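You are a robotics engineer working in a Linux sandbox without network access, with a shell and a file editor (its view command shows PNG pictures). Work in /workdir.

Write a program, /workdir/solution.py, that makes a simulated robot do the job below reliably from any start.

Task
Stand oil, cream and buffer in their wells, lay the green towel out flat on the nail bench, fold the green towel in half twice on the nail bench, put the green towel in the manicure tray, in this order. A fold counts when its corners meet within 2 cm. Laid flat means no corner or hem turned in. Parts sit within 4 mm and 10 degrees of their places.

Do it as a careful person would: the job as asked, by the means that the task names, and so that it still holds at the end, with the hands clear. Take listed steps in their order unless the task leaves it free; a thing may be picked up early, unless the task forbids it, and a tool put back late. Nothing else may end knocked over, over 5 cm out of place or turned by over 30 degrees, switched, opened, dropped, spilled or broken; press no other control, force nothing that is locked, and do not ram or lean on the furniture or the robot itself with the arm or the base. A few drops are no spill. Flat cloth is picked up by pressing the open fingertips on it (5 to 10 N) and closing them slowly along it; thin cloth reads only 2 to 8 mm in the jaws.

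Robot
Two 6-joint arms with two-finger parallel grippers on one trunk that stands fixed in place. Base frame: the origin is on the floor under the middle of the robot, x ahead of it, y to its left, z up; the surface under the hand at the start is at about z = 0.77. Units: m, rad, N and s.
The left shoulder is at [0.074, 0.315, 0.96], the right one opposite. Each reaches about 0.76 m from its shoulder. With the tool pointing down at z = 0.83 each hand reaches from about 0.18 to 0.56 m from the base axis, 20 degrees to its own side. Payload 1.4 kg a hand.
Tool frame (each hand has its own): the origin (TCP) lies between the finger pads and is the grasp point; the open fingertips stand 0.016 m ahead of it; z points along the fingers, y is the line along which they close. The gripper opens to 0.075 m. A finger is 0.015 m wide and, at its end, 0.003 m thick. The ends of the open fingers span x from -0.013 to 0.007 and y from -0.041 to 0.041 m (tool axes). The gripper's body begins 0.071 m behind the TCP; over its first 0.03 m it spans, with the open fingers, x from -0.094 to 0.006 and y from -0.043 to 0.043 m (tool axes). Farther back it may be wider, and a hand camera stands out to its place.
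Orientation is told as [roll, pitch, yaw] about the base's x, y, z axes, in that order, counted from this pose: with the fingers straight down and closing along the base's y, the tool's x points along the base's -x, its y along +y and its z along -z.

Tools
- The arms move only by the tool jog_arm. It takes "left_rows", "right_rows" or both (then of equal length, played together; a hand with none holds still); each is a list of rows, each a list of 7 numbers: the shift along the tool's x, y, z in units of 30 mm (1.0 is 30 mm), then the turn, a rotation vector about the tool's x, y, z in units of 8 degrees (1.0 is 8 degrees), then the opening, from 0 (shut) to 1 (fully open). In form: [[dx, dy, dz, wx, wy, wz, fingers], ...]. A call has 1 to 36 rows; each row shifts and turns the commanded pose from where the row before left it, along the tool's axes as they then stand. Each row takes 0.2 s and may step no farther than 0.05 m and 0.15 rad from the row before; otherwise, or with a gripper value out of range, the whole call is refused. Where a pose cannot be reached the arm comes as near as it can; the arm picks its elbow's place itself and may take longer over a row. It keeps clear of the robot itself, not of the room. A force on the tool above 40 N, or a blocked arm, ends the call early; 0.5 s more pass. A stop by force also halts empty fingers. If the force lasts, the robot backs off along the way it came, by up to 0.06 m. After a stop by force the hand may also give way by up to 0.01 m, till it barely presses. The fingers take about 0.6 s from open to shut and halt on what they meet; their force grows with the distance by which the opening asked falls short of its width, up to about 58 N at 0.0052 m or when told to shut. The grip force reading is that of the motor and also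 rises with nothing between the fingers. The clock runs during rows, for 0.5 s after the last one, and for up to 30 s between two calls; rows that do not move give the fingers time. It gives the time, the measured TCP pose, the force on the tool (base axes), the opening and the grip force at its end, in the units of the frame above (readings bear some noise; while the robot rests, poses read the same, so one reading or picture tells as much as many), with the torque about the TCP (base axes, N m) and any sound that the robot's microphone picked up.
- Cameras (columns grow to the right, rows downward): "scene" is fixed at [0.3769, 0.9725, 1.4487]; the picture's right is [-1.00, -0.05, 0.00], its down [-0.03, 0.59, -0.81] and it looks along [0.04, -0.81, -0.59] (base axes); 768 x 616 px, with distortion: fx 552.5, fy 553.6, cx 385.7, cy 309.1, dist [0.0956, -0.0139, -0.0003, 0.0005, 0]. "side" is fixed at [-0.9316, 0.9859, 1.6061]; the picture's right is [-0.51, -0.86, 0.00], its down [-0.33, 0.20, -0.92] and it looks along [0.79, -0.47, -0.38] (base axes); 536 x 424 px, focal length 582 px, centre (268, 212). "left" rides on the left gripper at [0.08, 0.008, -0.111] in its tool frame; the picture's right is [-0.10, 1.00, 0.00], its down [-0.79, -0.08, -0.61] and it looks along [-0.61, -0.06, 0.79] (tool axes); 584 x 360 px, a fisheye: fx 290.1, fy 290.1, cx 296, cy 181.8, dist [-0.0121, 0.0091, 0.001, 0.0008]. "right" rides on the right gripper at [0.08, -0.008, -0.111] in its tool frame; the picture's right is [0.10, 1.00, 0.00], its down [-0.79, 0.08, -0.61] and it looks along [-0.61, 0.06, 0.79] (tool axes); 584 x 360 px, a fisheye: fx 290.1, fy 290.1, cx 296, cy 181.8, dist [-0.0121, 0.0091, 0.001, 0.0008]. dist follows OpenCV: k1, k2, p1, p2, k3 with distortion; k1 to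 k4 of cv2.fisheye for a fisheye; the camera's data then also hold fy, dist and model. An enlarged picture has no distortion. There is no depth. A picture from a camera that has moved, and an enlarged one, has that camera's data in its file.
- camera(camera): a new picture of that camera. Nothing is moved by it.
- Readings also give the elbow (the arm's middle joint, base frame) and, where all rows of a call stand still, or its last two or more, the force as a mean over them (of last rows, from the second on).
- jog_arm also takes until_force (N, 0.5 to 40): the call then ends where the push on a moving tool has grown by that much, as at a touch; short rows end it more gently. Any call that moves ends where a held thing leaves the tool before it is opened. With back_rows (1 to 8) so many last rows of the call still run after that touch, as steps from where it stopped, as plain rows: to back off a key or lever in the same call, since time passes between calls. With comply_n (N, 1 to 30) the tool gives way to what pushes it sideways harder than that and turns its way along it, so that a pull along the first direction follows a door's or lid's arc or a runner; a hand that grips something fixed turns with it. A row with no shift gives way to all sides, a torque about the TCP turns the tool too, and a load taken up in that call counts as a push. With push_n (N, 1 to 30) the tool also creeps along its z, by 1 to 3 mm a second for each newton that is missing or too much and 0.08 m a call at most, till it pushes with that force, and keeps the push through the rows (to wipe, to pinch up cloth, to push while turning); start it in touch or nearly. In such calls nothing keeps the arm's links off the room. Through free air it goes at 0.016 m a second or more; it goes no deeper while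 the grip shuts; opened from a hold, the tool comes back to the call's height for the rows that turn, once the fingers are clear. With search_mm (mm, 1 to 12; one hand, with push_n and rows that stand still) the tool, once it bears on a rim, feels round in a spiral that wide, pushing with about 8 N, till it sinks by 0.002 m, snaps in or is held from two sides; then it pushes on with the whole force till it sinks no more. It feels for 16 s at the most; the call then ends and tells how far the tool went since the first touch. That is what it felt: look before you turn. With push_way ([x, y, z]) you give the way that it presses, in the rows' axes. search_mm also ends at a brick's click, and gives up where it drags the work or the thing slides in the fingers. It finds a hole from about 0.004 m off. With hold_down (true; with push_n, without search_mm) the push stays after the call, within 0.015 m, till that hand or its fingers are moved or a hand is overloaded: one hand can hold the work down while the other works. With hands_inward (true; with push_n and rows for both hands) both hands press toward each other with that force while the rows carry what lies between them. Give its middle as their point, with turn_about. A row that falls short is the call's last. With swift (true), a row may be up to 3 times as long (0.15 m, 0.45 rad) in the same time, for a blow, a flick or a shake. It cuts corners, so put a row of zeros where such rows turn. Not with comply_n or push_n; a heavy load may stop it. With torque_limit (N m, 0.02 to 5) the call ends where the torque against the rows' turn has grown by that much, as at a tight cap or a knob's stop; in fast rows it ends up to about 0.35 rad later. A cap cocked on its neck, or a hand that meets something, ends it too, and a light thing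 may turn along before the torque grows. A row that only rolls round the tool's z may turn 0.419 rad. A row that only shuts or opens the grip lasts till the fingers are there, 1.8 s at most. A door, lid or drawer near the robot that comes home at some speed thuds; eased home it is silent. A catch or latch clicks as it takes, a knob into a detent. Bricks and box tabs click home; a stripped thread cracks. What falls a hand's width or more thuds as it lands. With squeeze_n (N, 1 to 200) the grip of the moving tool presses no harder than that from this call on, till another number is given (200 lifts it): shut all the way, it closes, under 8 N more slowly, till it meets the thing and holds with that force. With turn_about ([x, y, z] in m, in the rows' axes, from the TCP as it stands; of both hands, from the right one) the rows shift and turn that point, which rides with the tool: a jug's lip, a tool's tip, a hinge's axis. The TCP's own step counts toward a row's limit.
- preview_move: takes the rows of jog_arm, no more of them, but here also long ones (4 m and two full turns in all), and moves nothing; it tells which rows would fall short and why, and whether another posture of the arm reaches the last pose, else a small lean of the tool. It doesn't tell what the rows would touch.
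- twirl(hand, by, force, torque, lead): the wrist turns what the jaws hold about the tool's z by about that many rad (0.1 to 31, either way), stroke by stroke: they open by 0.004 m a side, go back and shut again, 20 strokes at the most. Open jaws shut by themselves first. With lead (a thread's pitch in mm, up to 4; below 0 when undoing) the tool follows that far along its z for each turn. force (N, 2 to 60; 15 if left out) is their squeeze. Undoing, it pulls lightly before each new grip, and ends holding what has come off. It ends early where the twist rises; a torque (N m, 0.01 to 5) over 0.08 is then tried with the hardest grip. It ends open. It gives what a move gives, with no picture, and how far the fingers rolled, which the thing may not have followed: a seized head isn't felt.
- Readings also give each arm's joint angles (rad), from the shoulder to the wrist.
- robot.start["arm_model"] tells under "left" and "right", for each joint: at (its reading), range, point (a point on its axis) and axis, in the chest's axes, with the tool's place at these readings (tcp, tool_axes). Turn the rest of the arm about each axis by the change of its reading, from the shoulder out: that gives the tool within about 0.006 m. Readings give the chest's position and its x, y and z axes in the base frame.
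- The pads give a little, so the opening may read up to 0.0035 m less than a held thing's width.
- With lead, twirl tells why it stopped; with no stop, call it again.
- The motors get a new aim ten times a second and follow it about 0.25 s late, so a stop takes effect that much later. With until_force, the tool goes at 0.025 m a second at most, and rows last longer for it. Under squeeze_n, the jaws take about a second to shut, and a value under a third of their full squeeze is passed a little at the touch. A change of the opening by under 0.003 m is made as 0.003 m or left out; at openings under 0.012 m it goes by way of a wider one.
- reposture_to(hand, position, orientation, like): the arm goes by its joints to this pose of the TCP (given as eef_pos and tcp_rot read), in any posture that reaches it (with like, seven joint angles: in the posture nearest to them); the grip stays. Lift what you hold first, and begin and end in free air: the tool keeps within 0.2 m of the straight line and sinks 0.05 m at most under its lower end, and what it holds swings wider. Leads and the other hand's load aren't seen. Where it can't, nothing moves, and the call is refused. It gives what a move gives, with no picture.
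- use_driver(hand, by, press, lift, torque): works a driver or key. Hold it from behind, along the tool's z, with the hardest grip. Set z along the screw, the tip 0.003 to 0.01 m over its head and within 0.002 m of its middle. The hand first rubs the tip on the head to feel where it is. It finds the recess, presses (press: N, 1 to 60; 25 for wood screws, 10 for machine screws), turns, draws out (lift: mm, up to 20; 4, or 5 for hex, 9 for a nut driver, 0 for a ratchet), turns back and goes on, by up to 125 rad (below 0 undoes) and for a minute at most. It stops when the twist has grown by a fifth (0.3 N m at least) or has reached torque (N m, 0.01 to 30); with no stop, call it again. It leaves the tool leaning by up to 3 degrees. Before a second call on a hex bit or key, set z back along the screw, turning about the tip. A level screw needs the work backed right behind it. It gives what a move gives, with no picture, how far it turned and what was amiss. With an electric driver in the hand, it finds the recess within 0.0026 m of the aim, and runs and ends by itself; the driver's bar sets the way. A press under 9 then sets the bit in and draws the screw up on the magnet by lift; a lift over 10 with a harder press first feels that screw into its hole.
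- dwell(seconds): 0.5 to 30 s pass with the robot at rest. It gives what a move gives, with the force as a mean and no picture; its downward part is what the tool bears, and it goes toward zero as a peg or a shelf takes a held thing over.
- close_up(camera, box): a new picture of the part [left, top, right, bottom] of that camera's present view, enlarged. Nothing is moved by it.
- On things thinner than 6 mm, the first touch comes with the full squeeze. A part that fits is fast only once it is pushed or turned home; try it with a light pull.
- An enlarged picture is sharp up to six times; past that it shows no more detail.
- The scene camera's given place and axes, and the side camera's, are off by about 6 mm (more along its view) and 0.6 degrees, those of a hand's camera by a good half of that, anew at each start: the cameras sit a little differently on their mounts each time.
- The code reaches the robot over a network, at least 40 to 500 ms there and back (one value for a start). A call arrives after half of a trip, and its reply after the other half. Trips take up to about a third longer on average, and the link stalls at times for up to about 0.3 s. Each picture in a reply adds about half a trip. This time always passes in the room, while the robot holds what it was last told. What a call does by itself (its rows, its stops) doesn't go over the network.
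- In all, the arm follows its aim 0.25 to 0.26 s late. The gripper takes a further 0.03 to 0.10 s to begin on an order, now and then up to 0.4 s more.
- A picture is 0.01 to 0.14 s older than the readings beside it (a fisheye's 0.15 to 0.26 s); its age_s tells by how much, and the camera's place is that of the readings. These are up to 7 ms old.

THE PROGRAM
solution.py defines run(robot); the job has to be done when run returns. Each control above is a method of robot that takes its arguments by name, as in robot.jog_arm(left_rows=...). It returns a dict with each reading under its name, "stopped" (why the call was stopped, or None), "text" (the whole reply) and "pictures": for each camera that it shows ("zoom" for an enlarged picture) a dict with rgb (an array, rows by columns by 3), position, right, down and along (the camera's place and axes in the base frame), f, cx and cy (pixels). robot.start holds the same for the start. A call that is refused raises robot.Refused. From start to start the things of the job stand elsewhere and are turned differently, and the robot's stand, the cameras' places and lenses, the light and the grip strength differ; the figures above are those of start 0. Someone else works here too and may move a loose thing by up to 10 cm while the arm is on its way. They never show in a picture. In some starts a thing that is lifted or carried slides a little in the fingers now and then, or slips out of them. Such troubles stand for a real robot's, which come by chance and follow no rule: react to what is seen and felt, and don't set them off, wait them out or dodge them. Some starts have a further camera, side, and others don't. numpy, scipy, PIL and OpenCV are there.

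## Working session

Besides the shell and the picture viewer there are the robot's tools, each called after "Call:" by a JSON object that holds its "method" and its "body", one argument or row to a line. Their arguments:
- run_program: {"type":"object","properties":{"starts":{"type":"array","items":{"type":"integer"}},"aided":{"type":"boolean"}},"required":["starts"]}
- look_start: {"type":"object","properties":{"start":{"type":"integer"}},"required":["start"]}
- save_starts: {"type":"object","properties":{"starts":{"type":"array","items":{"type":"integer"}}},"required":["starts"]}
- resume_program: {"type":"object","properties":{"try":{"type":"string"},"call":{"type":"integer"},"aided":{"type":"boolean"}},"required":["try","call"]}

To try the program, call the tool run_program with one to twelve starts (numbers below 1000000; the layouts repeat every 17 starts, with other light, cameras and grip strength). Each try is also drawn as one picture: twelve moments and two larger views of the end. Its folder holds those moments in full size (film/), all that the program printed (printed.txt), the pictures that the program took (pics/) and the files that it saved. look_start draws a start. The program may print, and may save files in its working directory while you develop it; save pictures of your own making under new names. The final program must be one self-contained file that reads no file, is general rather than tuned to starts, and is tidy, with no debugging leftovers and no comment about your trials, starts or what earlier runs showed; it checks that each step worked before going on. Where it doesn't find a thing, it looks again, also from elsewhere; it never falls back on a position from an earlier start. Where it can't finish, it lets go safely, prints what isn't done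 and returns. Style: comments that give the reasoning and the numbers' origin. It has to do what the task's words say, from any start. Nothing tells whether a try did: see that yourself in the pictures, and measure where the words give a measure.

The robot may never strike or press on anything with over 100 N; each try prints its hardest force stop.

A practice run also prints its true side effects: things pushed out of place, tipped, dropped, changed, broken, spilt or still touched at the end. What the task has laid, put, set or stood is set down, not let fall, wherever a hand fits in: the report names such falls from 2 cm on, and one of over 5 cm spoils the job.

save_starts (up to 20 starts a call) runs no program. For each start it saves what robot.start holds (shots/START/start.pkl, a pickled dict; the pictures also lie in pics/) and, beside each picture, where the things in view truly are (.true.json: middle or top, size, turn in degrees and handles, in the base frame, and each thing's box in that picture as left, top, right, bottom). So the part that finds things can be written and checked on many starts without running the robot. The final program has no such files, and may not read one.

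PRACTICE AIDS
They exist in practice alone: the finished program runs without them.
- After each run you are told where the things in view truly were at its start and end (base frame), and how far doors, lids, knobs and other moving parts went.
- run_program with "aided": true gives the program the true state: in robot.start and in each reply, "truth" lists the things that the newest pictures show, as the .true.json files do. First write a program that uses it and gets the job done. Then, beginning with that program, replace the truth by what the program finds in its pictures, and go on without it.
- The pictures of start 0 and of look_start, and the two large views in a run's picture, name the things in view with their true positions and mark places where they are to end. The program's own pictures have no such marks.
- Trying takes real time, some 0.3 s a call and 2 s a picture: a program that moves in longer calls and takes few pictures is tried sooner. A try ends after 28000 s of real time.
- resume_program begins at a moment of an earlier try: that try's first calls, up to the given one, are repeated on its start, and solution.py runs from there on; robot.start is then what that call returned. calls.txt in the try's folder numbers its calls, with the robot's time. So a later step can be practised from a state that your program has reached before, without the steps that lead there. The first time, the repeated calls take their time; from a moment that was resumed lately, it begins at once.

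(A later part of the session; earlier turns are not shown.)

```bash
cd /workdir && cat src/i_pinch.py
```

```text
# ------------------------------------------------------------------------------------- handling the towel

class Hands:
    """The moves that the work on the towel is made of. Places are those of the fingertips."""

    EMPTY = 0.0012      # shut on nothing the jaws read 0; each layer of towel adds 1.8 mm
    MOST_LEAN = 0.75    # rad: with the tips on the bench, more lean would bring the camera within 2 cm of it
    PRESS = 0.014       # the arm gives about 2 mm to a newton, so this much lag is the 5 to 10 N a pinch needs
    OPENING = 0.048     # the towel is too stiff to buckle between fingers much closer than this

    def __init__(self, rig, bench, solids):
        self.rig, self.bench, self.solids = rig, bench, solids
        self.holding = {}   # for each arm that holds the towel: where it was pinched, from the corner

    @staticmethod
    def pose(tip, R):
        return np.asarray(tip) - R @ TIP, R

    def travel(self, goals, height=0.94):
        if self.rig.travel(goals, height=height, rest=2):
            raise Lost("an arm was stopped on its way")

    def survey(self, places, z=CLOTH_Z, yaw=None):
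        """Look at a place on the bench with each of these arms, from 0.3 m above it."""
        goals = {}
        for arm, xy in places.items():
            arm.grip, goals[arm] = 1.0, arm.view_of(xy, arm.outward(xy) if yaw is None else yaw)
        self.travel(goals)
        return Cloth([self.rig.look(arm) for arm in goals], z)

    def overview(self):
        """The towel as the scene camera sees it, with the arms out of the way."""
        self.rig.park()
        return Cloth([self.rig.look(None, [self.bench.place(u, v) for u in (-0.05, 0.42) for v in (-0.55, 0.3)])])

    def grasp(self, arm, cloth, point, opening, chord, margin=0.007):
        """A pinch as near to a point as both fingertips still stand on the towel, closing along a chord if it can."""
        around = point + Plan((-0.06, -0.06), (0.06, 0.06), 0.001).xy.reshape(-1, 2)
        options = []
        for turn in np.radians(np.arange(-60, 61, 15)):
            yaw = wrap(heading(chord) + np.pi / 2 + turn - arm.outward(point), np.pi) + arm.outward(point)
            tips = [around + k * way(yaw + np.pi / 2) * (opening / 2 + 0.002) for k in (-1, 0, 1)]
            inside = np.min([np.minimum(cloth.plan.value(cloth.inside, xy), xy[:, 0] - self.bench.edge - 0.004)
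                             for xy in tips], 0)
            far = np.linalg.norm(around - point, axis=1) + (inside < margin)
            xy = around[np.argmin(far)]
            for lean in np.arange(0, self.MOST_LEAN, 0.025) if far.min() < 1 else ():
                poses = [self.pose(at(xy + shift * unit(chord), BENCH_Z + h), aim(yaw, lean))
                         for shift in (0, opening / 2 + 0.01) for h in (-0.01, 0.1)]
                if min(arm.room(*pose) for pose in poses) > 0.02:
                    if clearance(hand_points(poses[0][0] + 0.01 * UP, poses[0][1], opening), self.solids) > 0.004:
                        options.append((far.min() + 0.02 * lean + 0.03 * abs(turn), xy, aim(yaw, lean)))
                    break
        if not options:
            raise Lost("the %s hand finds no pinch there" % arm.name)
        return min(options, key=lambda option: option[0])[1:]

    def pinch(self, cloth, wanted):
        """Pinch up the towel at corners.

        wanted gives for each arm the corner, the way it points, and the way the towel will be stretched from it.
        """
        rig = self.rig
        for attempt in range(3):
            opening = self.OPENING + 0.01 * attempt
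            todo = {arm: want for arm, want in wanted.items() if arm not in self.holding}
            above = {}
            for arm, (corner, _, chord) in todo.items():
                xy, R = self.grasp(arm, cloth, corner, opening, chord)
                arm.grip, above[arm] = opening / 0.075, self.pose(at(xy, BENCH_Z + 0.07), R)
            self.travel(above, 0 if attempt else 0.92)
            plans, offsets = {}, {}
            for arm, (corner, pointing, chord) in todo.items():
                near = Cloth([rig.look(arm)])
                corner = near.extreme(pointing, corner, 0.06)
                xy, R = self.grasp(arm, near, corner, opening, chord)
                # The finger on the towel's side stays put and the other one sweeps the corner toward it.
                sweep = unit(R[:2, 1]) * np.dot(R[:2, 1], unit(chord)) * opening / 2
                plans[arm], offsets[arm] = (xy, R, sweep * SWEEP), xy + sweep - corner
                log(' corner', arm.name, mm(corner), 'true off', mm(off_corner(corner)), 'pinch off', mm(xy - corner), 'taken', mm(offsets[arm]))
            self.holding.update({arm: offsets[arm] for arm in self.take(plans)})
            if all(arm in self.holding for arm in wanted):
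                return
        raise Lost("the towel does not come up in the fingers")

    def take(self, plans, press=PRESS, z=CLOTH_Z, within=0.003):
        """Press the open fingertips on the towel, shut them slowly and lift a little. Returns the arms that hold it.

        plans gives for each arm the place, the tool's axes, and how far the hand moves while it shuts.
        """
        rig = self.rig
        poses = lambda height: {arm: self.pose(at(xy, z + height), R) for arm, (xy, R, _) in plans.items()}
        rig.move(poses(0.015), speed=0.12)
        rig.settle(poses(0.015), within, 2)
        self.press(poses(0), press)
        for a in plans: log(' press', a.name, mm(a.tip() - at(plans[a][0], BENCH_Z)), a.force, 'lean %.0f yaw %.0f open %.0f' % (np.degrees(a.lean()), np.degrees(a.yaw()), a.gap * 1000))
        commands, grips, shares = {}, {}, np.minimum(np.arange(1, 13) / 10, 1)
        for arm, (_, _, sweep) in plans.items():
            p, R = arm.pose()
            step = arm.solve(p + at(sweep, 0), R) - arm.q
            commands[arm] = [arm.command + step * t for t in shares]
            grips[arm] = arm.grip * (1 - shares)
        stopped = rig.play(commands, grips)
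        for _ in range(3):
            stopped = stopped and rig.fingers({arm: 0.0 for arm in plans})
        for a in plans: log(' shut', a.name, mm(a.tip() - at(plans[a][0], BENCH_Z)), mm(a.gap), snap(rig, 'shut', a))
        rig.move({arm: self.pose(arm.tip() + [0, 0, 0.025], R) for arm, (_, R, _) in plans.items()}, speed=0.1)
        log(' took', [(a.name, mm(a.gap)) for a in plans], tw())
        return [arm for arm in plans if arm.gap > self.EMPTY]

    def press(self, poses, lag):
        """Go down until each tool trails its command by this much, wherever the surface turns out to be."""
        paths = {arm: [arm.solve(p + [0, 0, z], R) for z in np.linspace(0.011, -lag, 6)] for arm, (p, R) in poses.items()}
        self.rig.follow(paths, free=False)
        depth = {arm: lag for arm in poses}
        for _ in range(3):
            more = {}
            for arm, (p, R) in poses.items():
                missing = lag - (arm.pose()[0][2] - (p[2] - depth[arm]))
                if missing > 0.003:
                    step = arm.solve(p - [0, 0, depth[arm] + missing], R) - arm.solve(p - [0, 0, depth[arm]], R)
                    more[arm], depth[arm] = [arm.command + step] * 2, depth[arm] + missing
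            if not more or self.rig.play(more):
                return

    def carry(self, routes, speed=0.2, rest=1):
        """Move the fingertips through places, each given with the yaw wanted there (None: the arm's own line)."""
        goals = {}
        for arm, route in routes.items():
            goals[arm], p0, yaw0, lean0 = [], arm.tip(), arm.yaw(), arm.lean()
            for leg, (p1, yaw1) in enumerate(route):
                yaw1 = yaw0 + wrap((arm.outward(p1) if yaw1 is None else yaw1) - yaw0)
                for t in np.linspace(0, 1, 7)[1:]:
                    tip = p0 + t * (np.asarray(p1) - p0)
                    R = arm.tool_at(tip, yaw0 + t * (yaw1 - yaw0), lean0 * (1 - t) * (leg == 0))
                    goals[arm].append(self.pose(tip, R))
                p0, yaw0 = np.asarray(p1), yaw1
        self.convey(goals, speed, rest)

    def convey(self, goals, speed, rest=1):
        """Move through poses with the towel in the fingers."""
        stopped = self.rig.move(goals, speed=speed, rest=rest)
        if any(arm.gap < self.EMPTY for arm in self.holding):
            raise Lost("the towel slipped from the fingers")
        if stopped:
            raise Lost("a move with the towel was stopped")

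    def steady(self, arm, tips, yaw):
        """The most upright axes with which the fingertips reach all these places, so that what they hold is not tilted."""
        for lean in np.arange(0, self.MOST_LEAN, 0.025):
            if min(arm.room(*self.pose(tip, aim(yaw, lean))) for tip in tips) > 0.02:
                return aim(yaw, lean)
        raise Lost("a place is out of the %s arm's reach" % arm.name)

    def slanted(self, arm, tip, R, least=0.0):
        """The tool's pose with the fingertips at a place, tilted outward from these axes as little as the arm needs."""
        for tilt in np.arange(least, 1.2, 0.02):
            pose = self.pose(tip, rot_y(-tilt) @ R)
            if arm.room(*pose) > 0.02:
                return pose
        raise Lost("a place is out of the %s arm's reach" % arm.name)

    def span(self, length):
        """The distance between the hands at which a hem of this length, held at its corners, is just taut."""
        return length - sum(np.linalg.norm(offset) for offset in self.holding.values())

    def stretched(self, span, stations, speed=0.15, rest=1, middle=0.0):
        """Carry the towel through places (u, h) with the hands side by side, so far apart."""
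        # Beyond 0.18 m from the bench's middle a hand would meet the extractor or the tray.
        self.carry({arm: [(self.bench.place(u, middle + arm.side * min(span / 2, 0.18), h), 0.0) for u, h in stations]
                    for arm in self.rig.arms}, speed, rest)

    def release(self, arms, opening=0.026, sweep=0.0):
        """Open the fingers and lift them clear. With a sweep of 1 the inner finger stays where it is."""
        rig, commands, grips = self.rig, {}, {}
        for arm in arms:
            p, R = arm.pose()
            step = arm.solve(p + sweep * SWEEP * R[:, 1] * R[1, 1] * arm.side * opening / 2, R) - arm.q
            commands[arm] = arm.lead([arm.q + step * t for t in np.linspace(0, 1, 6)[1:]])
            grips[arm] = np.linspace(0, opening / 0.075, 6)[1:]
            self.holding.pop(arm, None)
        if rig.play(commands, grips):
            rig.fingers({arm: opening / 0.075 for arm in arms})
        rig.move({arm: rig.raised(arm, *arm.pose(), arm.pose()[0][2] + 0.07) for arm in arms}, speed=0.15)

    def put_down(self):
        """Lower whatever is still held onto the middle of the bench and let go."""
        self.holding = {arm: np.zeros(2) for arm in self.rig.arms if self.EMPTY < arm.gap < 0.03 and arm.grip < 0.1}
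        arms = list(self.holding)
        if len(arms) == 1:
            self.rig.park(self.rig.other(arms[0]))
        try:
            if arms:
                self.carry({arm: [(self.bench.place(0.14, 0.12 * arm.side, 0.03), None)] for arm in arms})
        except Lost:
            pass    # it is being let go anyway
        if arms:
            self.release(arms)
```

```bash
cd /workdir && cat src/k_fold.py && cat src/x_f1.py
```

```text
class Folder:
    """Folds the flat towel twice and puts it in the tray.

    A pinch leaves a ripple that would spoil the corners' meeting, so the towel is pinched on the line of the fold.
    Lifted, its halves hang side by side with their corners free, and they are drawn down onto the bench together.
    """

    INSET = 0.03    # how far from the short hems the first fold is pinched

    def __init__(self, spreader):
        self.spreader, self.hands, self.rig, self.bench = spreader, spreader.hands, spreader.rig, spreader.bench

    @staticmethod
    def axes(cloth):
        """The middle of the towel's rectangle, the way of its longer sides (to the left), and its length and width."""
        a, b, c, _ = corners = cloth.rectangle()
        long, short = sorted([a - b, c - b], key=np.linalg.norm, reverse=True)
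        return corners.mean(0), unit(long) * np.sign(long[1]), np.linalg.norm(long), np.linalg.norm(short)

    @staticmethod
    def descent(end, pull, depth):
        """The fingertips' way down to an end with a towel that hangs so deep below them.

        It is shallow while the hems touch, so that both halves trail and neither can splay forward.
        """
        run = depth + 0.06
        return [at(end - back * pull, BENCH_Z + h) for back, h in (
            (run, depth + 0.025), (run - 0.01, depth + 0.01), (run - 0.08, depth - 0.025), (0.03, 0.035), (0, 0.012))]

    def hover(self, places, opening, height=0.05):
        """Bring the open fingers over places, each given with the tool's axes, and see the towel from there."""
        for arm in places:
            arm.grip = opening / 0.075
        self.hands.travel({arm: self.hands.slanted(arm, at(xy, BENCH_Z + height), R) for arm, (xy, R) in places.items()}, 0.9)

    def lift(self, places, layers):
        hands = self.hands
        hands.holding = {arm: np.zeros(2) for arm in hands.take({arm: (xy, R, (0, 0)) for arm, (xy, R) in places.items()},
                                                                z=BENCH_Z + 0.003 * layers, within=0.0015)}
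        if len(hands.holding) < len(places):
            raise Lost("the towel does not come up in the fingers")

    def first_fold(self, cloth, inward=False, bias=0.0):
        """Long hem onto long hem, with both hands."""
        hands, rig = self.hands, self.rig
        middle, along, _, _ = self.axes(cloth)
        ahead = way(heading(along) - np.pi / 2)
        places = {}
        for arm in rig.arms:
            xy = middle + arm.side * along * (LONG / 2 - self.INSET)
            places[arm] = xy, hands.steady(arm, [at(xy, BENCH_Z + h) for h in (-0.01, 0.03)], heading(-arm.side * along))
        self.hover(places, hands.OPENING)
        for arm, (xy, R) in places.items():
            centre, width = Cloth([rig.look(arm)]).chord(xy, ahead, 0.018)
            C = corners(); ends = C[np.argsort(C[:, 1] * arm.side)[2:], :2]  #DEV
            log(' centre', arm.name, mm(centre - xy), mm(width), 'true', mm(np.dot(ends.mean(0) - centre, ahead)), mm(dist(*ends)))
            places[arm] = centre + bias * ahead, R
        self.lift(places, 1)
        span, depth = dist(*(xy for xy, _ in places.values())), SHORT / 2 - hands.OPENING / 2
        pull, u, tilt = (-ahead, 0.045, 0.35) if inward else (ahead, 0.135, 0.0)
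        routes = {}
        for arm, (xy, R) in places.items():
            end = self.bench.place(u, 0)[:2] + arm.side * along * span / 2
            routes[arm] = [hands.slanted(arm, at(xy, BENCH_Z + 0.09), R)] + [
                hands.slanted(arm, tip, R, tilt) for tip in self.descent(end, pull, depth)]
        hands.convey({arm: route[:2] for arm, route in routes.items()}, 0.12, rest=3)
        log(' hangs', [mm(a.gap) for a in rig.arms], [mm(a.tip()) for a in rig.arms], tw(), snap(rig, 'hang', None, [self.bench.place(u, v, h) for u in (-0.1, 0.3) for v in (-0.2, 0.2) for h in (0, 0.15)]), snap(rig, 'hang', rig.left))
        hands.convey({arm: route[2:] for arm, route in routes.items()}, 0.1)
        log(' down', [mm(a.tip()) for a in rig.arms], tw(), snap(rig, 'down', rig.left))
        hands.release(rig.arms, 0.04)
        return self.spreader.inspect()

    def second_fold(self, cloth, opening=0.06, bias=0.0):
        """Short hem onto short hem, with the hand that has the middle of the bench on its own side."""
        hands, rig = self.hands, self.rig
        arm = rig.left if self.bench.middle > -0.03 else rig.right
        middle, along, _, _ = self.axes(cloth)
        # It hangs on the arm's own side, where the hand can stay most upright, and is drawn toward the other.
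        route = self.descent(self.bench.place(0.09, -0.04 * arm.side)[:2], -arm.side * along, LONG / 2 + 0.005)
        route = [at(middle, BENCH_Z + 0.21)] + route
        R = hands.steady(arm, [at(middle, BENCH_Z)] + route, heading(along) - np.pi / 2)
        rig.park(rig.other(arm))
        self.hover({arm: (middle, R)}, opening)
        centre, length = Cloth([rig.look(arm)], CLOTH_Z + 0.003).chord(middle, along, 0.05)
        log(' centre', arm.name, mm(centre - middle), mm(length), 'true', mm(np.dot(corners()[:, :2].mean(0) - centre, along)))
        self.lift({arm: (centre + bias * arm.side * along, R)}, 2)
        hands.convey({arm: [hands.pose(tip, R) for tip in route[:2]]}, 0.12, rest=4)
        log(' hangs', mm(arm.gap), mm(arm.tip()), tw(), snap(rig, 'hang', None, [at(middle + [a, b], BENCH_Z + h) for a in (-0.12, 0.12) for b in (-0.2, 0.2) for h in (0, 0.26)]))
        hands.convey({arm: [hands.pose(tip, R) for tip in route[2:]]}, 0.1)
        log(' down', mm(arm.tip()), tw(), snap(rig, 'down', arm))
        hands.release([arm], 0.04)
        return hands.survey({arm: route[-1][:2] + 0.08 * arm.side * along}, z=CLOTH_Z + 0.006, yaw=0.0)

    def into_tray(self, cloth, tray, opening=0.06):
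        """Pinch up a ridge along the packet, which keeps it level, and set it down in the tray's open part."""
        hands, rig, arm = self.hands, self.rig, self.rig.left
        middle, along, _, _ = self.axes(cloth)
        goal, high = tray.to_base(tray.OPEN_MIDDLE)[:2], BENCH_Z + 0.07
        take, put = heading(-along), wrap(tray.yaw + 1.0, np.pi) - 1.0
        # It turns over the free bench, and then enters the tray sideways, past the things in the wells.
        stops = [(at(middle, BENCH_Z), take), (at(middle, high), take),
                 (np.array([goal[0], self.bench.middle + 0.08, high]), put), (at(goal, high), put),
                 (at(goal, tray.FLOOR + 0.014), put)]
        lean = max(np.arccos(-hands.steady(arm, [tip], yaw)[2, 2]) for tip, yaw in stops)
        rig.park(rig.right)
        self.hover({arm: (middle, aim(take, lean))}, opening)
        self.lift({arm: (middle, aim(take, lean))}, 4)
        route = [hands.pose(tip, aim(yaw, lean)) for tip, yaw in stops]
        hands.convey({arm: route[1:3]}, 0.1)
        log(' carried', mm(arm.gap), mm(arm.tip()), tw(), snap(rig, 'carry', None, [arm.tip() + [a, b, h] for a in (-0.12, 0.12) for b in (-0.15, 0.15) for h in (-0.07, 0.05)]))
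        hands.convey({arm: route[3:]}, 0.1)
        log(' down', mm(arm.tip()), tw())
        hands.release([arm], opening)
        return hands.survey({arm: goal}, z=tray.FLOOR + 0.009)

def pairs():
    C=corners(); return 'pairs '+' '.join('%d%d:%s'%(a,b,np.round(1000*(C[a]-C[b])).astype(int).tolist()) for a,b in ((0,3),(1,2),(0,1),(3,2)) if dist(C[a],C[b])<0.15)+' max %.0f'%(1000*max(dist(a,b) for a in C for b in C))
def resume_towel(robot,path):
    rig,d=resumed(robot,path); tray,bench=dev_setup(rig)
    hands=Hands(rig,bench,tray.solids()+[bench.extractor]); return rig,tray,bench,hands,Spreader(hands)
def around(p,h0=-0.25,h1=0.03): return [p+[a,b,h] for a in (-0.13,0.13) for b in (-0.15,0.15) for h in (h0,h1)]
def packet(fo,cloth):
    middle,along,L,W=fo.axes(cloth); out=along*np.sign(np.dot(middle-corners()[:,:2].mean(0),along))
    log('packet',mm(middle),mm([L,W]),'turn %.0f'%np.degrees(heading(along)-np.pi/2),tw()); log(pairs())
    return middle,along,out,L,W
def look_packet(fo,arm,xy): return fo.hands.survey({arm:xy},z=CLOTH_Z+0.006,yaw=0.0)
def exp_H(fo,arm,cloth):
    hands,rig=fo.hands,fo.rig; middle,along,out,L,W=packet(fo,cloth); op=0.065
    xy=middle+out*(L/2+0.014-op/2); end=xy-out*op/2
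    route=fo.descent(end,out,0.2)
    R=hands.steady(arm,[at(xy,BENCH_Z)]+route,heading(along)-np.pi/2); T=rot_vec(0.15*np.cross(UP,at(out,0)))
    fo.hover({arm:(xy,T@R)},op,0.06)
    hands.take({arm:(xy,T@R,-out*op/2)},0.012,z=BENCH_Z+0.012); hands.holding[arm]=np.zeros(2)
    hands.convey({arm:[hands.pose(t,R) for t in (at(end-0.05*out,BENCH_Z+0.08),at(end-0.17*out,BENCH_Z+0.2),route[0])]},0.12,rest=4)
    log(' hangs',mm(arm.gap),mm(arm.tip()),tw(),snap(rig,'hang',None,around(arm.tip())))
    hands.convey({arm:[hands.pose(t,R) for t in route[1:]]},0.1)
    log(' down',mm(arm.tip()),tw(),snap(rig,'down',arm))
    hands.release([arm],0.04); return look_packet(fo,arm,middle)
def exp_C(fo,arm,cloth,inset,press):
    hands,rig=fo.hands,fo.rig; middle,along,out,L,W=packet(fo,cloth); op=0.06
    xy=middle+out*(L/2-inset); R=hands.steady(arm,[at(xy,BENCH_Z+h) for h in (-0.02,0.09)],heading(-arm.side*along))
    fo.hover({arm:(xy,R)},op,0.06)
    hands.take({arm:(xy,R,(0,0))},press,z=BENCH_Z+0.012); hands.holding[arm]=np.zeros(2)
    hands.convey({arm:[hands.pose(at(xy,BENCH_Z+0.085),R)]},0.1,rest=3)
    log(' hangs',mm(arm.gap),mm(arm.tip()),tw(),snap(rig,'hang',None,around(arm.tip(),-0.1)))
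    hands.convey({arm:[hands.pose(at(xy+0.02*out,BENCH_Z+0.016),R)]},0.1)
    hands.release([arm],op); return look_packet(fo,arm,middle)
def exp_P(fo,arm,start,goal,z0,z1):
    "start: middle of the hem to take; goal: where it is to end"
    hands,rig=fo.hands,fo.rig; d=unit(goal-start); op=0.048
    xy=start+d*(0.008+op/2); a,b=xy+d*op/2,goal-d*0.056
    route=[at(a+(b-a)*t,BENCH_Z+h) for t,h in ((0.15,0.07),(0.5,0.11),(0.85,0.065),(1,z1))]
    R=hands.steady(arm,[at(xy,BENCH_Z-0.01)]+route,wrap(heading(d)+np.pi/2,np.pi))
    fo.hover({arm:(xy,R)},op,0.06)
    hands.take({arm:(xy,R,d*op/2)},z=BENCH_Z+z0); hands.holding[arm]=np.zeros(2)
    hands.convey({arm:[hands.pose(t,R) for t in route]},0.1)
    log(' down',mm(arm.gap),mm(arm.tip()-route[-1]),tw(),snap(rig,'down',arm))
    p=arm.pose()[0]; path=[arm.solve(p+at(d*0.025*t,0),R) for t in np.linspace(0,1,5)[1:]]
    rig.play({arm:arm.lead(path+path[-1:]*2)},{arm:[0.17,0.33,0.5,0.67,0.67,0.67]}); hands.holding={}
    log(' open',tw(),snap(rig,'open',arm))
    rig.move({arm:[(p+at(d*0.085,0),R),rig.raised(arm,p+at(d*0.085,0),R,p[2]+0.06)]},speed=0.1)
    return look_packet(fo,arm,(start+goal)/2+0.05*d)
@guarded
def run(robot):
    global SNAP
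    rig,tray,bench,hands,sp=resume_towel(robot,'/workdir/runs/018_start12/ck_laid3.pkl')
    fo=Folder(sp); arm=rig.left
    cloth=sp.inspect()
    cloth=fo.first_fold(cloth,inward=True); log(pairs())
    SNAP=True
    cloth=fo.second_fold(cloth,0.052,0.004)
    cloth=exp_H(fo,arm,cloth)
    cloth=exp_C(fo,arm,cloth,0.06,0.03)
    middle,along,out,L,W=packet(fo,cloth)
    start=middle-out*L/2
    cloth=exp_P(fo,arm,start,start+out*0.38,0.012,0.012); log('unfolded',tw()); log(pairs())
```

```bash
cd /workdir && cat src/a_head.py src/b_arm.py src/c_rig.py
```

```text
"""Stand oil, cream and buffer in their wells; lay the green towel flat, fold it twice, put it in the tray."""
import copy
import itertools

import cv2
import numpy as np
from scipy import ndimage
from scipy.optimize import least_squares
from scipy.spatial.transform import Rotation

BENCH_Z = 0.77      # the task's height of the bench; the calibration makes it exact
UP = np.array([0.0, 0.0, 1.0])
DOWN = np.diag([-1.0, 1.0, -1.0])   # the tool's axes at roll = pitch = yaw = 0
TIP = np.array([0.0, 0.0, 0.016])   # the fingertips, in the tool's axes
HANDS = ("left", "right")


class Trouble(Exception):
    """A step cannot be completed."""


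class Lost(Trouble):
    """A thing is not where it should be, or no longer in the fingers: the step has to start afresh."""


def unit(v):
    v = np.asarray(v, float)
    return v / (np.linalg.norm(v, axis=-1, keepdims=True) + 1e-12)


def wrap(angle, period=2 * np.pi):
    return (angle + period / 2) % period - period / 2


def rot_x(a):
    c, s = np.cos(a), np.sin(a)
    return np.array([[1, 0, 0], [0, c, -s], [0, s, c]])


def rot_y(a):
    c, s = np.cos(a), np.sin(a)
    return np.array([[c, 0, s], [0, 1, 0], [-s, 0, c]])


def rot_z(a):
    c, s = np.cos(a), np.sin(a)
    return np.array([[c, -s, 0], [s, c, 0], [0, 0, 1]])


def rot_vec(w):
    return Rotation.from_rotvec(w).as_matrix()


def vec_of(R):
    return Rotation.from_matrix(R).as_rotvec()


def aim(yaw=0.0, lean=0.0, roll=0.0):
    """Tool axes: rolled about the fingers' own line, leant away from the camera's side, then yawed."""
    return rot_z(yaw) @ rot_y(-lean) @ rot_z(roll) @ DOWN


def at(xy, z):
    return np.array([xy[0], xy[1], z], float)


def heading(v):
    return np.arctan2(v[1], v[0])


def way(angle):
    return np.array([np.cos(angle), np.sin(angle)])


def dist(a, b):
    return float(np.linalg.norm(np.asarray(a, float) - np.asarray(b, float)))


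# ---------------------------------------------------------------------------------------------- arms

class Chain:
    """Closed-form kinematics of one arm, with its sizes taken from the robot's own arm model.

    The joints are a turret, three parallel pitch joints, a side tilt and a roll whose axis meets the tilt's.
    Angles count from: arm plane ahead, upper arm upright, each link in line with the one before it.
    """

    USED = [0, 1, 3, 4, 5, 6]   # the model lists a seventh joint that does not move

    def __init__(self, model, chest):
        point = np.array(model["point"])[self.USED] + chest
        axis = unit(np.array(model["axis"])[self.USED])
        tcp, R = np.array(model["tcp"]) + chest, np.array(model["tool_axes"]).T
        wrist = point[5] + axis[5] * np.dot(point[4] - point[5], axis[5])
        self.base = at(point[0], point[1][2])
        self.ahead = dist(point[1][:2], point[0][:2])
        self.links = [dist(point[1], point[2]), dist(point[2], point[3]), dist(point[3], wrist)]
        self.tcp = R.T @ (tcp - wrist)
        q = self.solve(tcp, R)
        self.sign = np.sign(np.sum(self.jacobian(q)[3:].T * axis, axis=1))
        self.zero = q - self.sign * np.array(model["at"])[self.USED]
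        self.low, self.high = np.sort(self.sign[:, None] * np.array(model["range"])[self.USED]
                                      + self.zero[:, None], axis=1).T

    def angles(self, readings):
        return self.sign * np.array(readings)[self.USED] + self.zero

    def frames(self, q):
        """The joints' points from the turret to the wrist, and the axes of the last link and of the tool."""
        turret = rot_z(q[0])
        points = [self.base, self.base + turret[:, 0] * self.ahead]
        for length, pitch in zip(self.links, np.cumsum(q[1:4])):
            link = turret @ rot_y(pitch)
            points.append(points[-1] + link[:, 2] * length)
        return points, link, link @ rot_x(q[4]) @ rot_z(q[5])

    def pose(self, q):
        points, _, R = self.frames(q)
        return points[-1] + R @ self.tcp, R

    def jacobian(self, q):
        points, link, R = self.frames(q)
        axes = np.array([UP, link[:, 1], link[:, 1], link[:, 1], link[:, 0], R[:, 2]])
        levers = points[-1] + R @ self.tcp - np.array(points + points[-1:])
        return np.vstack([np.cross(axes, levers).T, axes.T])

    def solve(self, p, R):
        """Elbow-up angles for a pose; beyond the reach the elbow's angle comes out negative."""
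        wrist = p - R @ self.tcp - self.base
        turret = heading(wrist)
        M = rot_z(-turret) @ R
        pitch = np.arctan2(M[0, 2], M[2, 2]) % (2 * np.pi)
        N = rot_y(-pitch) @ M
        a, b, c = self.links
        x = np.hypot(wrist[0], wrist[1]) - self.ahead - c * np.sin(pitch)
        z = wrist[2] - c * np.cos(pitch)
        cos_elbow = (x * x + z * z - a * a - b * b) / (2 * a * b)
        elbow = np.arccos(max(cos_elbow, -1.0)) if cos_elbow <= 1 else 1 - cos_elbow
        shoulder = np.arctan2(x, z) - np.arctan2(b * np.sin(elbow), a + b * np.cos(elbow))
        return np.array([turret, shoulder, elbow, wrap(pitch - shoulder - elbow),
                         np.arctan2(-N[1, 2], N[2, 2]), np.arctan2(-N[0, 1], N[0, 0])])


def hand_blocks(gap):
    """Corners (tool axes) of convex blocks round each finger, the body, the wrist and the camera.

    Sizes are the task's, with the fingers' taper and the camera's box taken from pictures.
    """
    finger = np.array([[0.007, 0, 0.016], [-0.013, 0, 0.016], [0.007, 0.004, 0.016], [-0.013, 0.004, 0.016],
                       [0, 0, -0.071], [-0.085, 0, -0.071], [-0.005, 0.03, -0.06], [-0.08, 0.03, -0.06]])
    boxes = [((0.006, -0.094), (-0.046, 0.046), (-0.071, -0.101)), ((-0.008, -0.08), (-0.036, 0.036), (-0.101, -0.2)),
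             ((0.07, 0.092), (-0.018, 0.018), (-0.101, -0.123)), ((0.0, 0.07), (-0.012, 0.012), (-0.11, -0.125))]
    return ([(finger + [0, gap / 2, 0]) * [1, side, 1] for side in (-1, 1)]
            + [np.array(list(itertools.product(*box))) for box in boxes])


def hand_points(p, R, gap):
    """Points, a centimetre apart at the most, on all edges and diagonals of the hand's blocks."""
    first, second = np.triu_indices(8, 1)
    t = np.linspace(0, 1, 11)[:, None, None]
    return p + np.vstack([(t * b[first] + (1 - t) * b[second]).reshape(-1, 3) for b in hand_blocks(gap)]) @ R.T


class Solid:
    """An upright obstacle: a rectangle of these half sides, rounded out by a radius, up to a top."""

    def __init__(self, xy, top, half=(0.0, 0.0), yaw=0.0, radius=0.0):
        self.xy, self.top, self.half, self.R, self.radius = np.array(xy[:2]), top, half, rot_z(yaw)[:2, :2], radius

    def distance(self, points):
        beside = np.maximum(abs((points[:, :2] - self.xy) @ self.R) - self.half, 0)
        return np.maximum(np.hypot(*beside.T) - self.radius, points[:, 2] - self.top).min()


def clearance(points, solids):
    return min((solid.distance(points) for solid in solids), default=1.0)


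HAND = np.vstack(hand_blocks(0.075))
# The wrist's motor, from the wrist's point and in the last link's axes, as measured in pictures of the arm.
MOTOR = np.array(list(itertools.product((-0.105, 0.035), (-0.036, 0.036), (-0.04, 0.04))))


class Arm:
    """One arm: what it reads, where it truly is, and what it was last told.

    The readings differ from the truth by an offset in each joint and a shift of the whole arm, both found by
    calibrate(). Friction makes each joint rest a little behind its command, on the side it came from.
    """

    PLAY = np.array([5, 17, 18, 14, 12, 11]) * 1e-3     # rad: measured lag of each joint behind its command
    SAG = np.array([0, 2, -5, 2, 0, 0]) * 1e-3          # rad: the part of that lag that gravity gives
    MARGIN = np.array([0.1, 0.1, 0.1, 0.05, 0.1, 0.06])  # rad kept from the joints' ends, room for the lead
    STRAIGHT = 0.25                                     # rad: a straighter elbow is too near the singularity

    def __init__(self, name, start):
        self.name = name
        self.side = 1 if name == "left" else -1
        self.chain = Chain(start["arm_model"][name], np.array(start["chest position"]))
        self.offset, self.shift = np.zeros(6), np.zeros(3)
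        self.mount_turn, self.mount_shift = np.zeros(3), np.zeros(3)
        self.fence = np.array([9.0, 9.0])   # the near right corner (x, y) of the ground that the mirror takes
        self.sides = np.zeros(6)            # the side of its play on which each joint's command lies
        self.read(start)
        self.command = self.q.copy()
        self.grip = min(self.gap / 0.075, 1.0)

    def read(self, reply):
        self.reading = (np.array(reply[self.name + "_eef_pos"]),
                        Rotation.from_euler("xyz", reply[self.name + "_tcp_rot"]).as_matrix() @ DOWN)
        self.q = self.chain.angles(reply[self.name + "_joint angles"])
        p, R = self.chain.pose(self.q)
        # The pose is read with more digits than the angles, so it refines them.
        miss = np.r_[self.reading[0] - p, 0.2 * vec_of(self.reading[1] @ R.T)]
        J = self.chain.jacobian(self.q) * np.array([1, 1, 1, 0.2, 0.2, 0.2])[:, None]
        self.q = self.q + np.linalg.solve(J.T @ J + 0.002 * np.eye(6), J.T @ miss)
        self.gap = reply[self.name + "_opening"]
        self.force = np.array(reply[self.name + "_contact_force"])

    def pose(self, q=None):
        """The true pose of the TCP."""
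        p, R = self.chain.pose((self.q if q is None else q) + self.offset)
        return p + self.shift, R

    def solve(self, p, R):
        """The readings at which the TCP truly has this pose."""
        return self.chain.solve(np.asarray(p) - self.shift, R) - self.offset

    def trespass(self, q):
        """How far the hand or the wrist reaches over the fence, whose side slants so that paths can round it."""
        points, link, R = self.chain.frames(q + self.offset)
        body = points[-1] + self.shift + np.vstack([(self.chain.tcp + HAND) @ R.T, MOTOR @ link.T])
        return np.max(body[:, 0] - self.fence[0] - 2 * np.maximum(self.fence[1] - body[:, 1], 0))

    def room(self, p, R):
        """How far (rad) the pose keeps from the joints' limits and the fence; negative if it is not to be had."""
        q = self.solve(p, R)
        joints = min(np.min(q - self.chain.low - self.MARGIN), np.min(self.chain.high - self.MARGIN - q),
                     q[2] - self.STRAIGHT)
        return joints if joints < 0 else min(joints, -5 * self.trespass(q))

    def outward(self, p):
        """The heading from the turret to a point: the yaw at which the arm reaches farthest."""
        return heading(np.asarray(p)[:2] - self.chain.base[:2])

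    def least_lean(self, p, yaw, least=0.0, most=1.6):
        """The smallest lean at which the tool reaches p with this yaw, or None."""
        for lean in np.arange(least, most + 1e-6, 0.025):
            if self.room(p, aim(yaw, lean)) > 0.02:
                return lean
        return None

    def tool_at(self, tip, yaw, least=0.0):
        """Axes that bring the fingertips to a place, as upright as may be; the yaw gives way if it must."""
        out = self.outward(tip)
        for share in (1, 0.8, 0.6, 0.4, 0.2, 0):
            for lean in np.arange(least, 1.6, 0.025):
                R = aim(out + share * wrap(yaw - out), lean)
                # Leant far over, the camera hangs lower than the fingertips.
                if self.room(tip - R @ TIP, R) > 0.02 and tip[2] + (R @ [0.092, 0, -0.117])[2] > BENCH_Z + 0.012:
                    return R
        raise Lost("a place is out of the %s arm's reach" % self.name)

    def view_of(self, xy, yaw):
        """A pose from which the hand's camera sees a place on the bench from 0.3 m above it."""
        for lean, ahead in itertools.product(np.arange(0, 1.0, 0.05), (0.36, 0.2)):
            R = aim(yaw, lean)
            # Up to 0.55 rad ahead of the fingers' own line, nothing of the hand is in the camera's way.
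            p = at(xy[:2] - way(yaw) * 0.3 * np.tan(lean + ahead), BENCH_Z + 0.3) - R @ [0.08, 0, -0.111]
            if self.room(p, R) > 0.02:
                return p, R
        raise Lost("the %s hand cannot look there" % self.name)

    def yaw(self):
        return heading(self.pose()[1][:, 1]) - np.pi / 2

    def lean(self):
        return np.arccos(np.clip(-self.pose()[1][2, 2], -1, 1))

    def tip(self):
        p, R = self.pose()
        return p + R @ TIP

    def lead(self, path):
        """Commands for a path of angles: each joint is told to run ahead by its play, the way it moves."""
        ahead = np.clip(self.command - self.q - self.SAG, -1.4 * self.PLAY, 1.4 * self.PLAY)
        before, commands = self.q, []
        for q in path:
            step = q - before
            goal = np.sign(step) * np.maximum(0.85 * self.PLAY, np.sign(step) * ahead)
            ahead = ahead + np.clip(goal - ahead, -8 * abs(step), 8 * abs(step))
            commands.append(self.limited(q + ahead + self.SAG))
            before = q
        return commands

    def limited(self, q):
        return np.clip(q, np.maximum(self.chain.low + 0.015, [-9, -9, 0.12, -9, -9, -9]), self.chain.high - 0.015)

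    def row(self, q0, q1, grip):
        (p0, R0), (p1, R1) = self.chain.pose(q0), self.chain.pose(q1)
        return [*(R0.T @ (p1 - p0) / 0.03).tolist(), *(np.degrees(vec_of(R0.T @ R1)) / 8).tolist(), float(grip)]


class Rig:
    """Both arms and the cameras, in true base coordinates."""

    ROW_TIME = 0.2

    def __init__(self, robot):
        self.robot = robot
        self.left, self.right = self.arms = [Arm(name, robot.start) for name in HANDS]
        self.scene_turn, self.scene_shift = np.zeros(3), np.zeros(3)
        self.scene_frame = View(robot.start["pictures"]["scene"])
        self.reply = robot.start

    def other(self, arm):
        return self.right if arm is self.left else self.left

    def take(self, reply):
        self.reply = reply
        for arm in self.arms:
            arm.read(reply)

    def play(self, commands, grips=None, **options):
        """Send joint commands, one per row. Returns None, or why the call ended early."""
        count = max(len(c) for c in commands.values())
        plan = {arm: [arm.command] + list(c) + [c[-1]] * (count - len(c)) for arm, c in commands.items()}
        rows = {arm: [] for arm in plan}
        ends = []
        for k in range(count):
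            # A row may be 0.05 m and 0.15 rad long; both hands' rows are split alike to stay in step.
            whole = [arm.row(qs[k], qs[k + 1], 0) for arm, qs in plan.items()]
            parts = int(max(max(np.linalg.norm(r[:3]) * 0.03 / 0.047, np.linalg.norm(r[3:6]) * 8 / 8.2)
                            for r in whole)) + 1
            for part in range(parts):
                ends.append({arm: qs[k] + (qs[k + 1] - qs[k]) * (part + 1) / parts for arm, qs in plan.items()})
                for arm, qs in plan.items():
                    grip = grips[arm][k] if grips and arm in grips else arm.grip
                    rows[arm].append(arm.row(qs[k] + (qs[k + 1] - qs[k]) * part / parts, ends[-1][arm], grip))
        for first in range(0, len(ends), 36):
            last = min(first + 36, len(ends))
            self.take(self.robot.jog_arm(**{arm.name + "_rows": r[first:last] for arm, r in rows.items()}, **options))
            short = [value for key, value in self.reply.items() if "out of reach" in key]
            for arm in plan:
                arm.command, arm.grip = ends[last - 1][arm], rows[arm][last - 1][6]
            if self.reply["stopped"] or short:
                # The robot has put the command back to about where the tool is.
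                for arm in plan:
                    arm.command = arm.q + arm.SAG
                log("stopped:", self.reply["stopped"] or short)
                return self.reply["stopped"] or short[0]
        return None

    def follow(self, paths, rest=1, free=True, **options):
        """Run paths of joint angles, one set per row, with the lead that cancels friction."""
        commands = {arm: arm.lead(list(path) + [path[-1]] * rest) for arm, path in paths.items()}
        before = {arm: arm.q for arm in paths}
        stopped = self.play(commands, **options)
        if free and not stopped:
            for arm, path in paths.items():
                # A joint that ended in a clear move rests one play behind its command. That tells where the
                # command really is, which stops and pushes change without saying by how much.
                step = path[-1] - ([before[arm]] + list(path))[max(len(path) - 3, 0)]
                likely = arm.q + arm.SAG + np.sign(step) * arm.PLAY
                arm.command = arm.command + 0.6 * (abs(step) > 0.02) * (likely - arm.command)
                arm.sides = np.clip((arm.command - arm.q - arm.SAG) / arm.PLAY, -1, 1)
        return stopped

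    def move(self, goals, speed=0.2, joints=False, **options):
        """Move to a pose (position, axes), or through a list of poses, for each arm in goals, in step."""
        goals = {arm: [arm.pose()] + (goal if isinstance(goal, list) else [goal]) for arm, goal in goals.items()}
        legs = max(len(g) for g in goals.values()) - 1
        goals = {arm: g + [g[-1]] * (legs + 1 - len(g)) for arm, g in goals.items()}
        lengths = [max(max(dist(g[k][0], g[k + 1][0]), 0.3 * np.linalg.norm(vec_of(g[k][1].T @ g[k + 1][1])))
                       for g in goals.values()) + 1e-6 for k in range(legs)]
        marks = np.r_[0, np.cumsum(lengths)]
        count = int(np.ceil(marks[-1] / (speed * self.ROW_TIME)))
        paths = {arm: [] for arm in goals}
        for s in np.interp(np.linspace(0, marks[-1], count + 1)[1:], marks, np.arange(legs + 1)):
            k = min(int(s), legs - 1)
            for arm, g in goals.items():
                (p0, R0), (p1, R1), t = g[k], g[k + 1], s - k
                if joints:
                    q = (1 - t) * arm.solve(p0, R0) + t * arm.solve(p1, R1)
                else:
                    q = arm.solve((1 - t) * np.asarray(p0) + t * np.asarray(p1), R0 @ rot_vec(t * vec_of(R0.T @ R1)))
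                over = arm.trespass(q)
                if over > 0:
                    p, R = arm.pose(q)
                    q = arm.solve(p - [over, 0, 0], R)
                paths[arm].append(q)
        for arm, path in paths.items():
            beyond = max(np.abs(arm.limited(q) - q).max() for q in path)
            if beyond > 0.06:
                raise Lost("a pose is out of the %s arm's reach" % arm.name)
            paths[arm] = [arm.limited(q) for q in path]
        return self.follow(paths, **options)

    def settle(self, goals, within=0.002, tries=4):
        """Repeat small corrections until each tool is within this distance of its goal; a degree counts as 1 mm."""
        for _ in range(tries):
            off = {arm: (p, R) for arm, (p, R) in goals.items()
                   if max(dist(arm.pose()[0], p), 0.057 * np.linalg.norm(vec_of(arm.pose()[1].T @ R))) > within}
            if not off or self.move(off, speed=0.1):
                return

    def inch(self, arm, steps):
        """Urge some joints on by a few mrad and let the others rest. Joints stick and slip, so this has to be repeated."""
        sides = np.sign(steps)
        self.play({arm: [arm.command + 0.6 * arm.PLAY * (sides - arm.sides) + steps] * 2})
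        arm.sides = sides

    def fingers(self, openings, rows=1, **options):
        """Set the fingers (1 is fully open) over so many rows, without moving."""
        return self.play({arm: [arm.command] * rows for arm in openings},
                         {arm: np.linspace(arm.grip, to, rows + 1)[1:] for arm, to in openings.items()}, **options)

    def park(self, *arms):
        """Swing the arms out to the sides, behind the bench's front edge, where they hide nothing."""
        goals = {}
        for arm in arms or self.arms:
            goal = np.array([0.2, 0.53 * arm.side, 1.02]), aim(0.9 * arm.side, 0.25)
            if dist(arm.pose()[0], goal[0]) > 0.03:
                goals[arm] = goal
        if goals:
            self.travel(goals)

    def travel(self, goals, height=0.94, **options):
        """Go to far poses by way of a height that clears everything on the bench in front of the mirror."""
        paths = {}
        for arm, (p1, R1) in goals.items():
            p0, R0 = arm.pose()
            paths[arm] = [self.raised(arm, p0, R0, height), self.raised(arm, p1, R1, height), (p1, R1)]
        return self.move(paths, joints=True, speed=0.22, **options)

    @staticmethod
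    def raised(arm, p, R, height):
        """The pose lifted to a height; leant outward and drawn in as far as the arm needs to get there."""
        if p[2] >= height:
            return p, R
        out = at(unit((p - arm.chain.base)[:2]), 0)
        for more in np.linspace(0, 1, 21):
            for back in np.linspace(0, 0.1 * more, 3):
                pose = at(p, height) - back * out, rot_vec(more * np.cross(out, UP)) @ R
                if arm.room(*pose) > 0:
                    return pose
        return p, R

    def look(self, arm=None, at_points=None):
        """A picture from an arm's camera or the scene camera, enlarged to these points if some are given."""
        name = arm.name if arm else "scene"
        if at_points is None:
            picture = self.robot.camera(camera=name)["pictures"][name]
        else:
            frame = self.placed(self.scene_frame.copy(), None) if arm is None else self.hand_frame(arm)
            uv, size = frame.project(at_points), np.array(frame.rgb.shape[1::-1])
            low, high = np.clip(uv.min(0), 0, size - 60), np.clip(uv.max(0), 60, size)
            box = [int(low[0]), int(low[1]), int(high[0]), int(high[1])]
            picture = self.robot.close_up(camera=name, box=box)["pictures"]["zoom"]
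        return self.placed(View(picture), arm)

    def hand_frame(self, arm):
        """The view that the arm's camera has now, without taking a picture."""
        start = self.robot.start
        view = View(start["pictures"][arm.name])
        p, R = Arm(arm.name, start).reading
        view.p, view.R = arm.reading[0] + arm.reading[1] @ R.T @ (view.p - p), arm.reading[1] @ R.T @ view.R
        return self.placed(view, arm)

    def placed(self, view, arm):
        """Put a picture's camera where the calibration says it truly is."""
        view.arm = arm
        if arm is None:
            view.given = view.p, view.R
        else:
            p, R = arm.reading
            view.q, view.given = arm.q, (R.T @ (view.p - p), R.T @ view.R)
        view.p, view.R = self.camera_pose(view)
        view.hands = [(a.pose(), a.gap) for a in self.arms]
        return view

    def camera_pose(self, view):
        p, R = view.given
        if view.arm is None:
            return p + self.scene_shift, rot_vec(self.scene_turn) @ R
        tcp, axes = view.arm.pose(view.q)
        return tcp + axes @ (p + view.arm.mount_shift), axes @ rot_vec(view.arm.mount_turn) @ R
```

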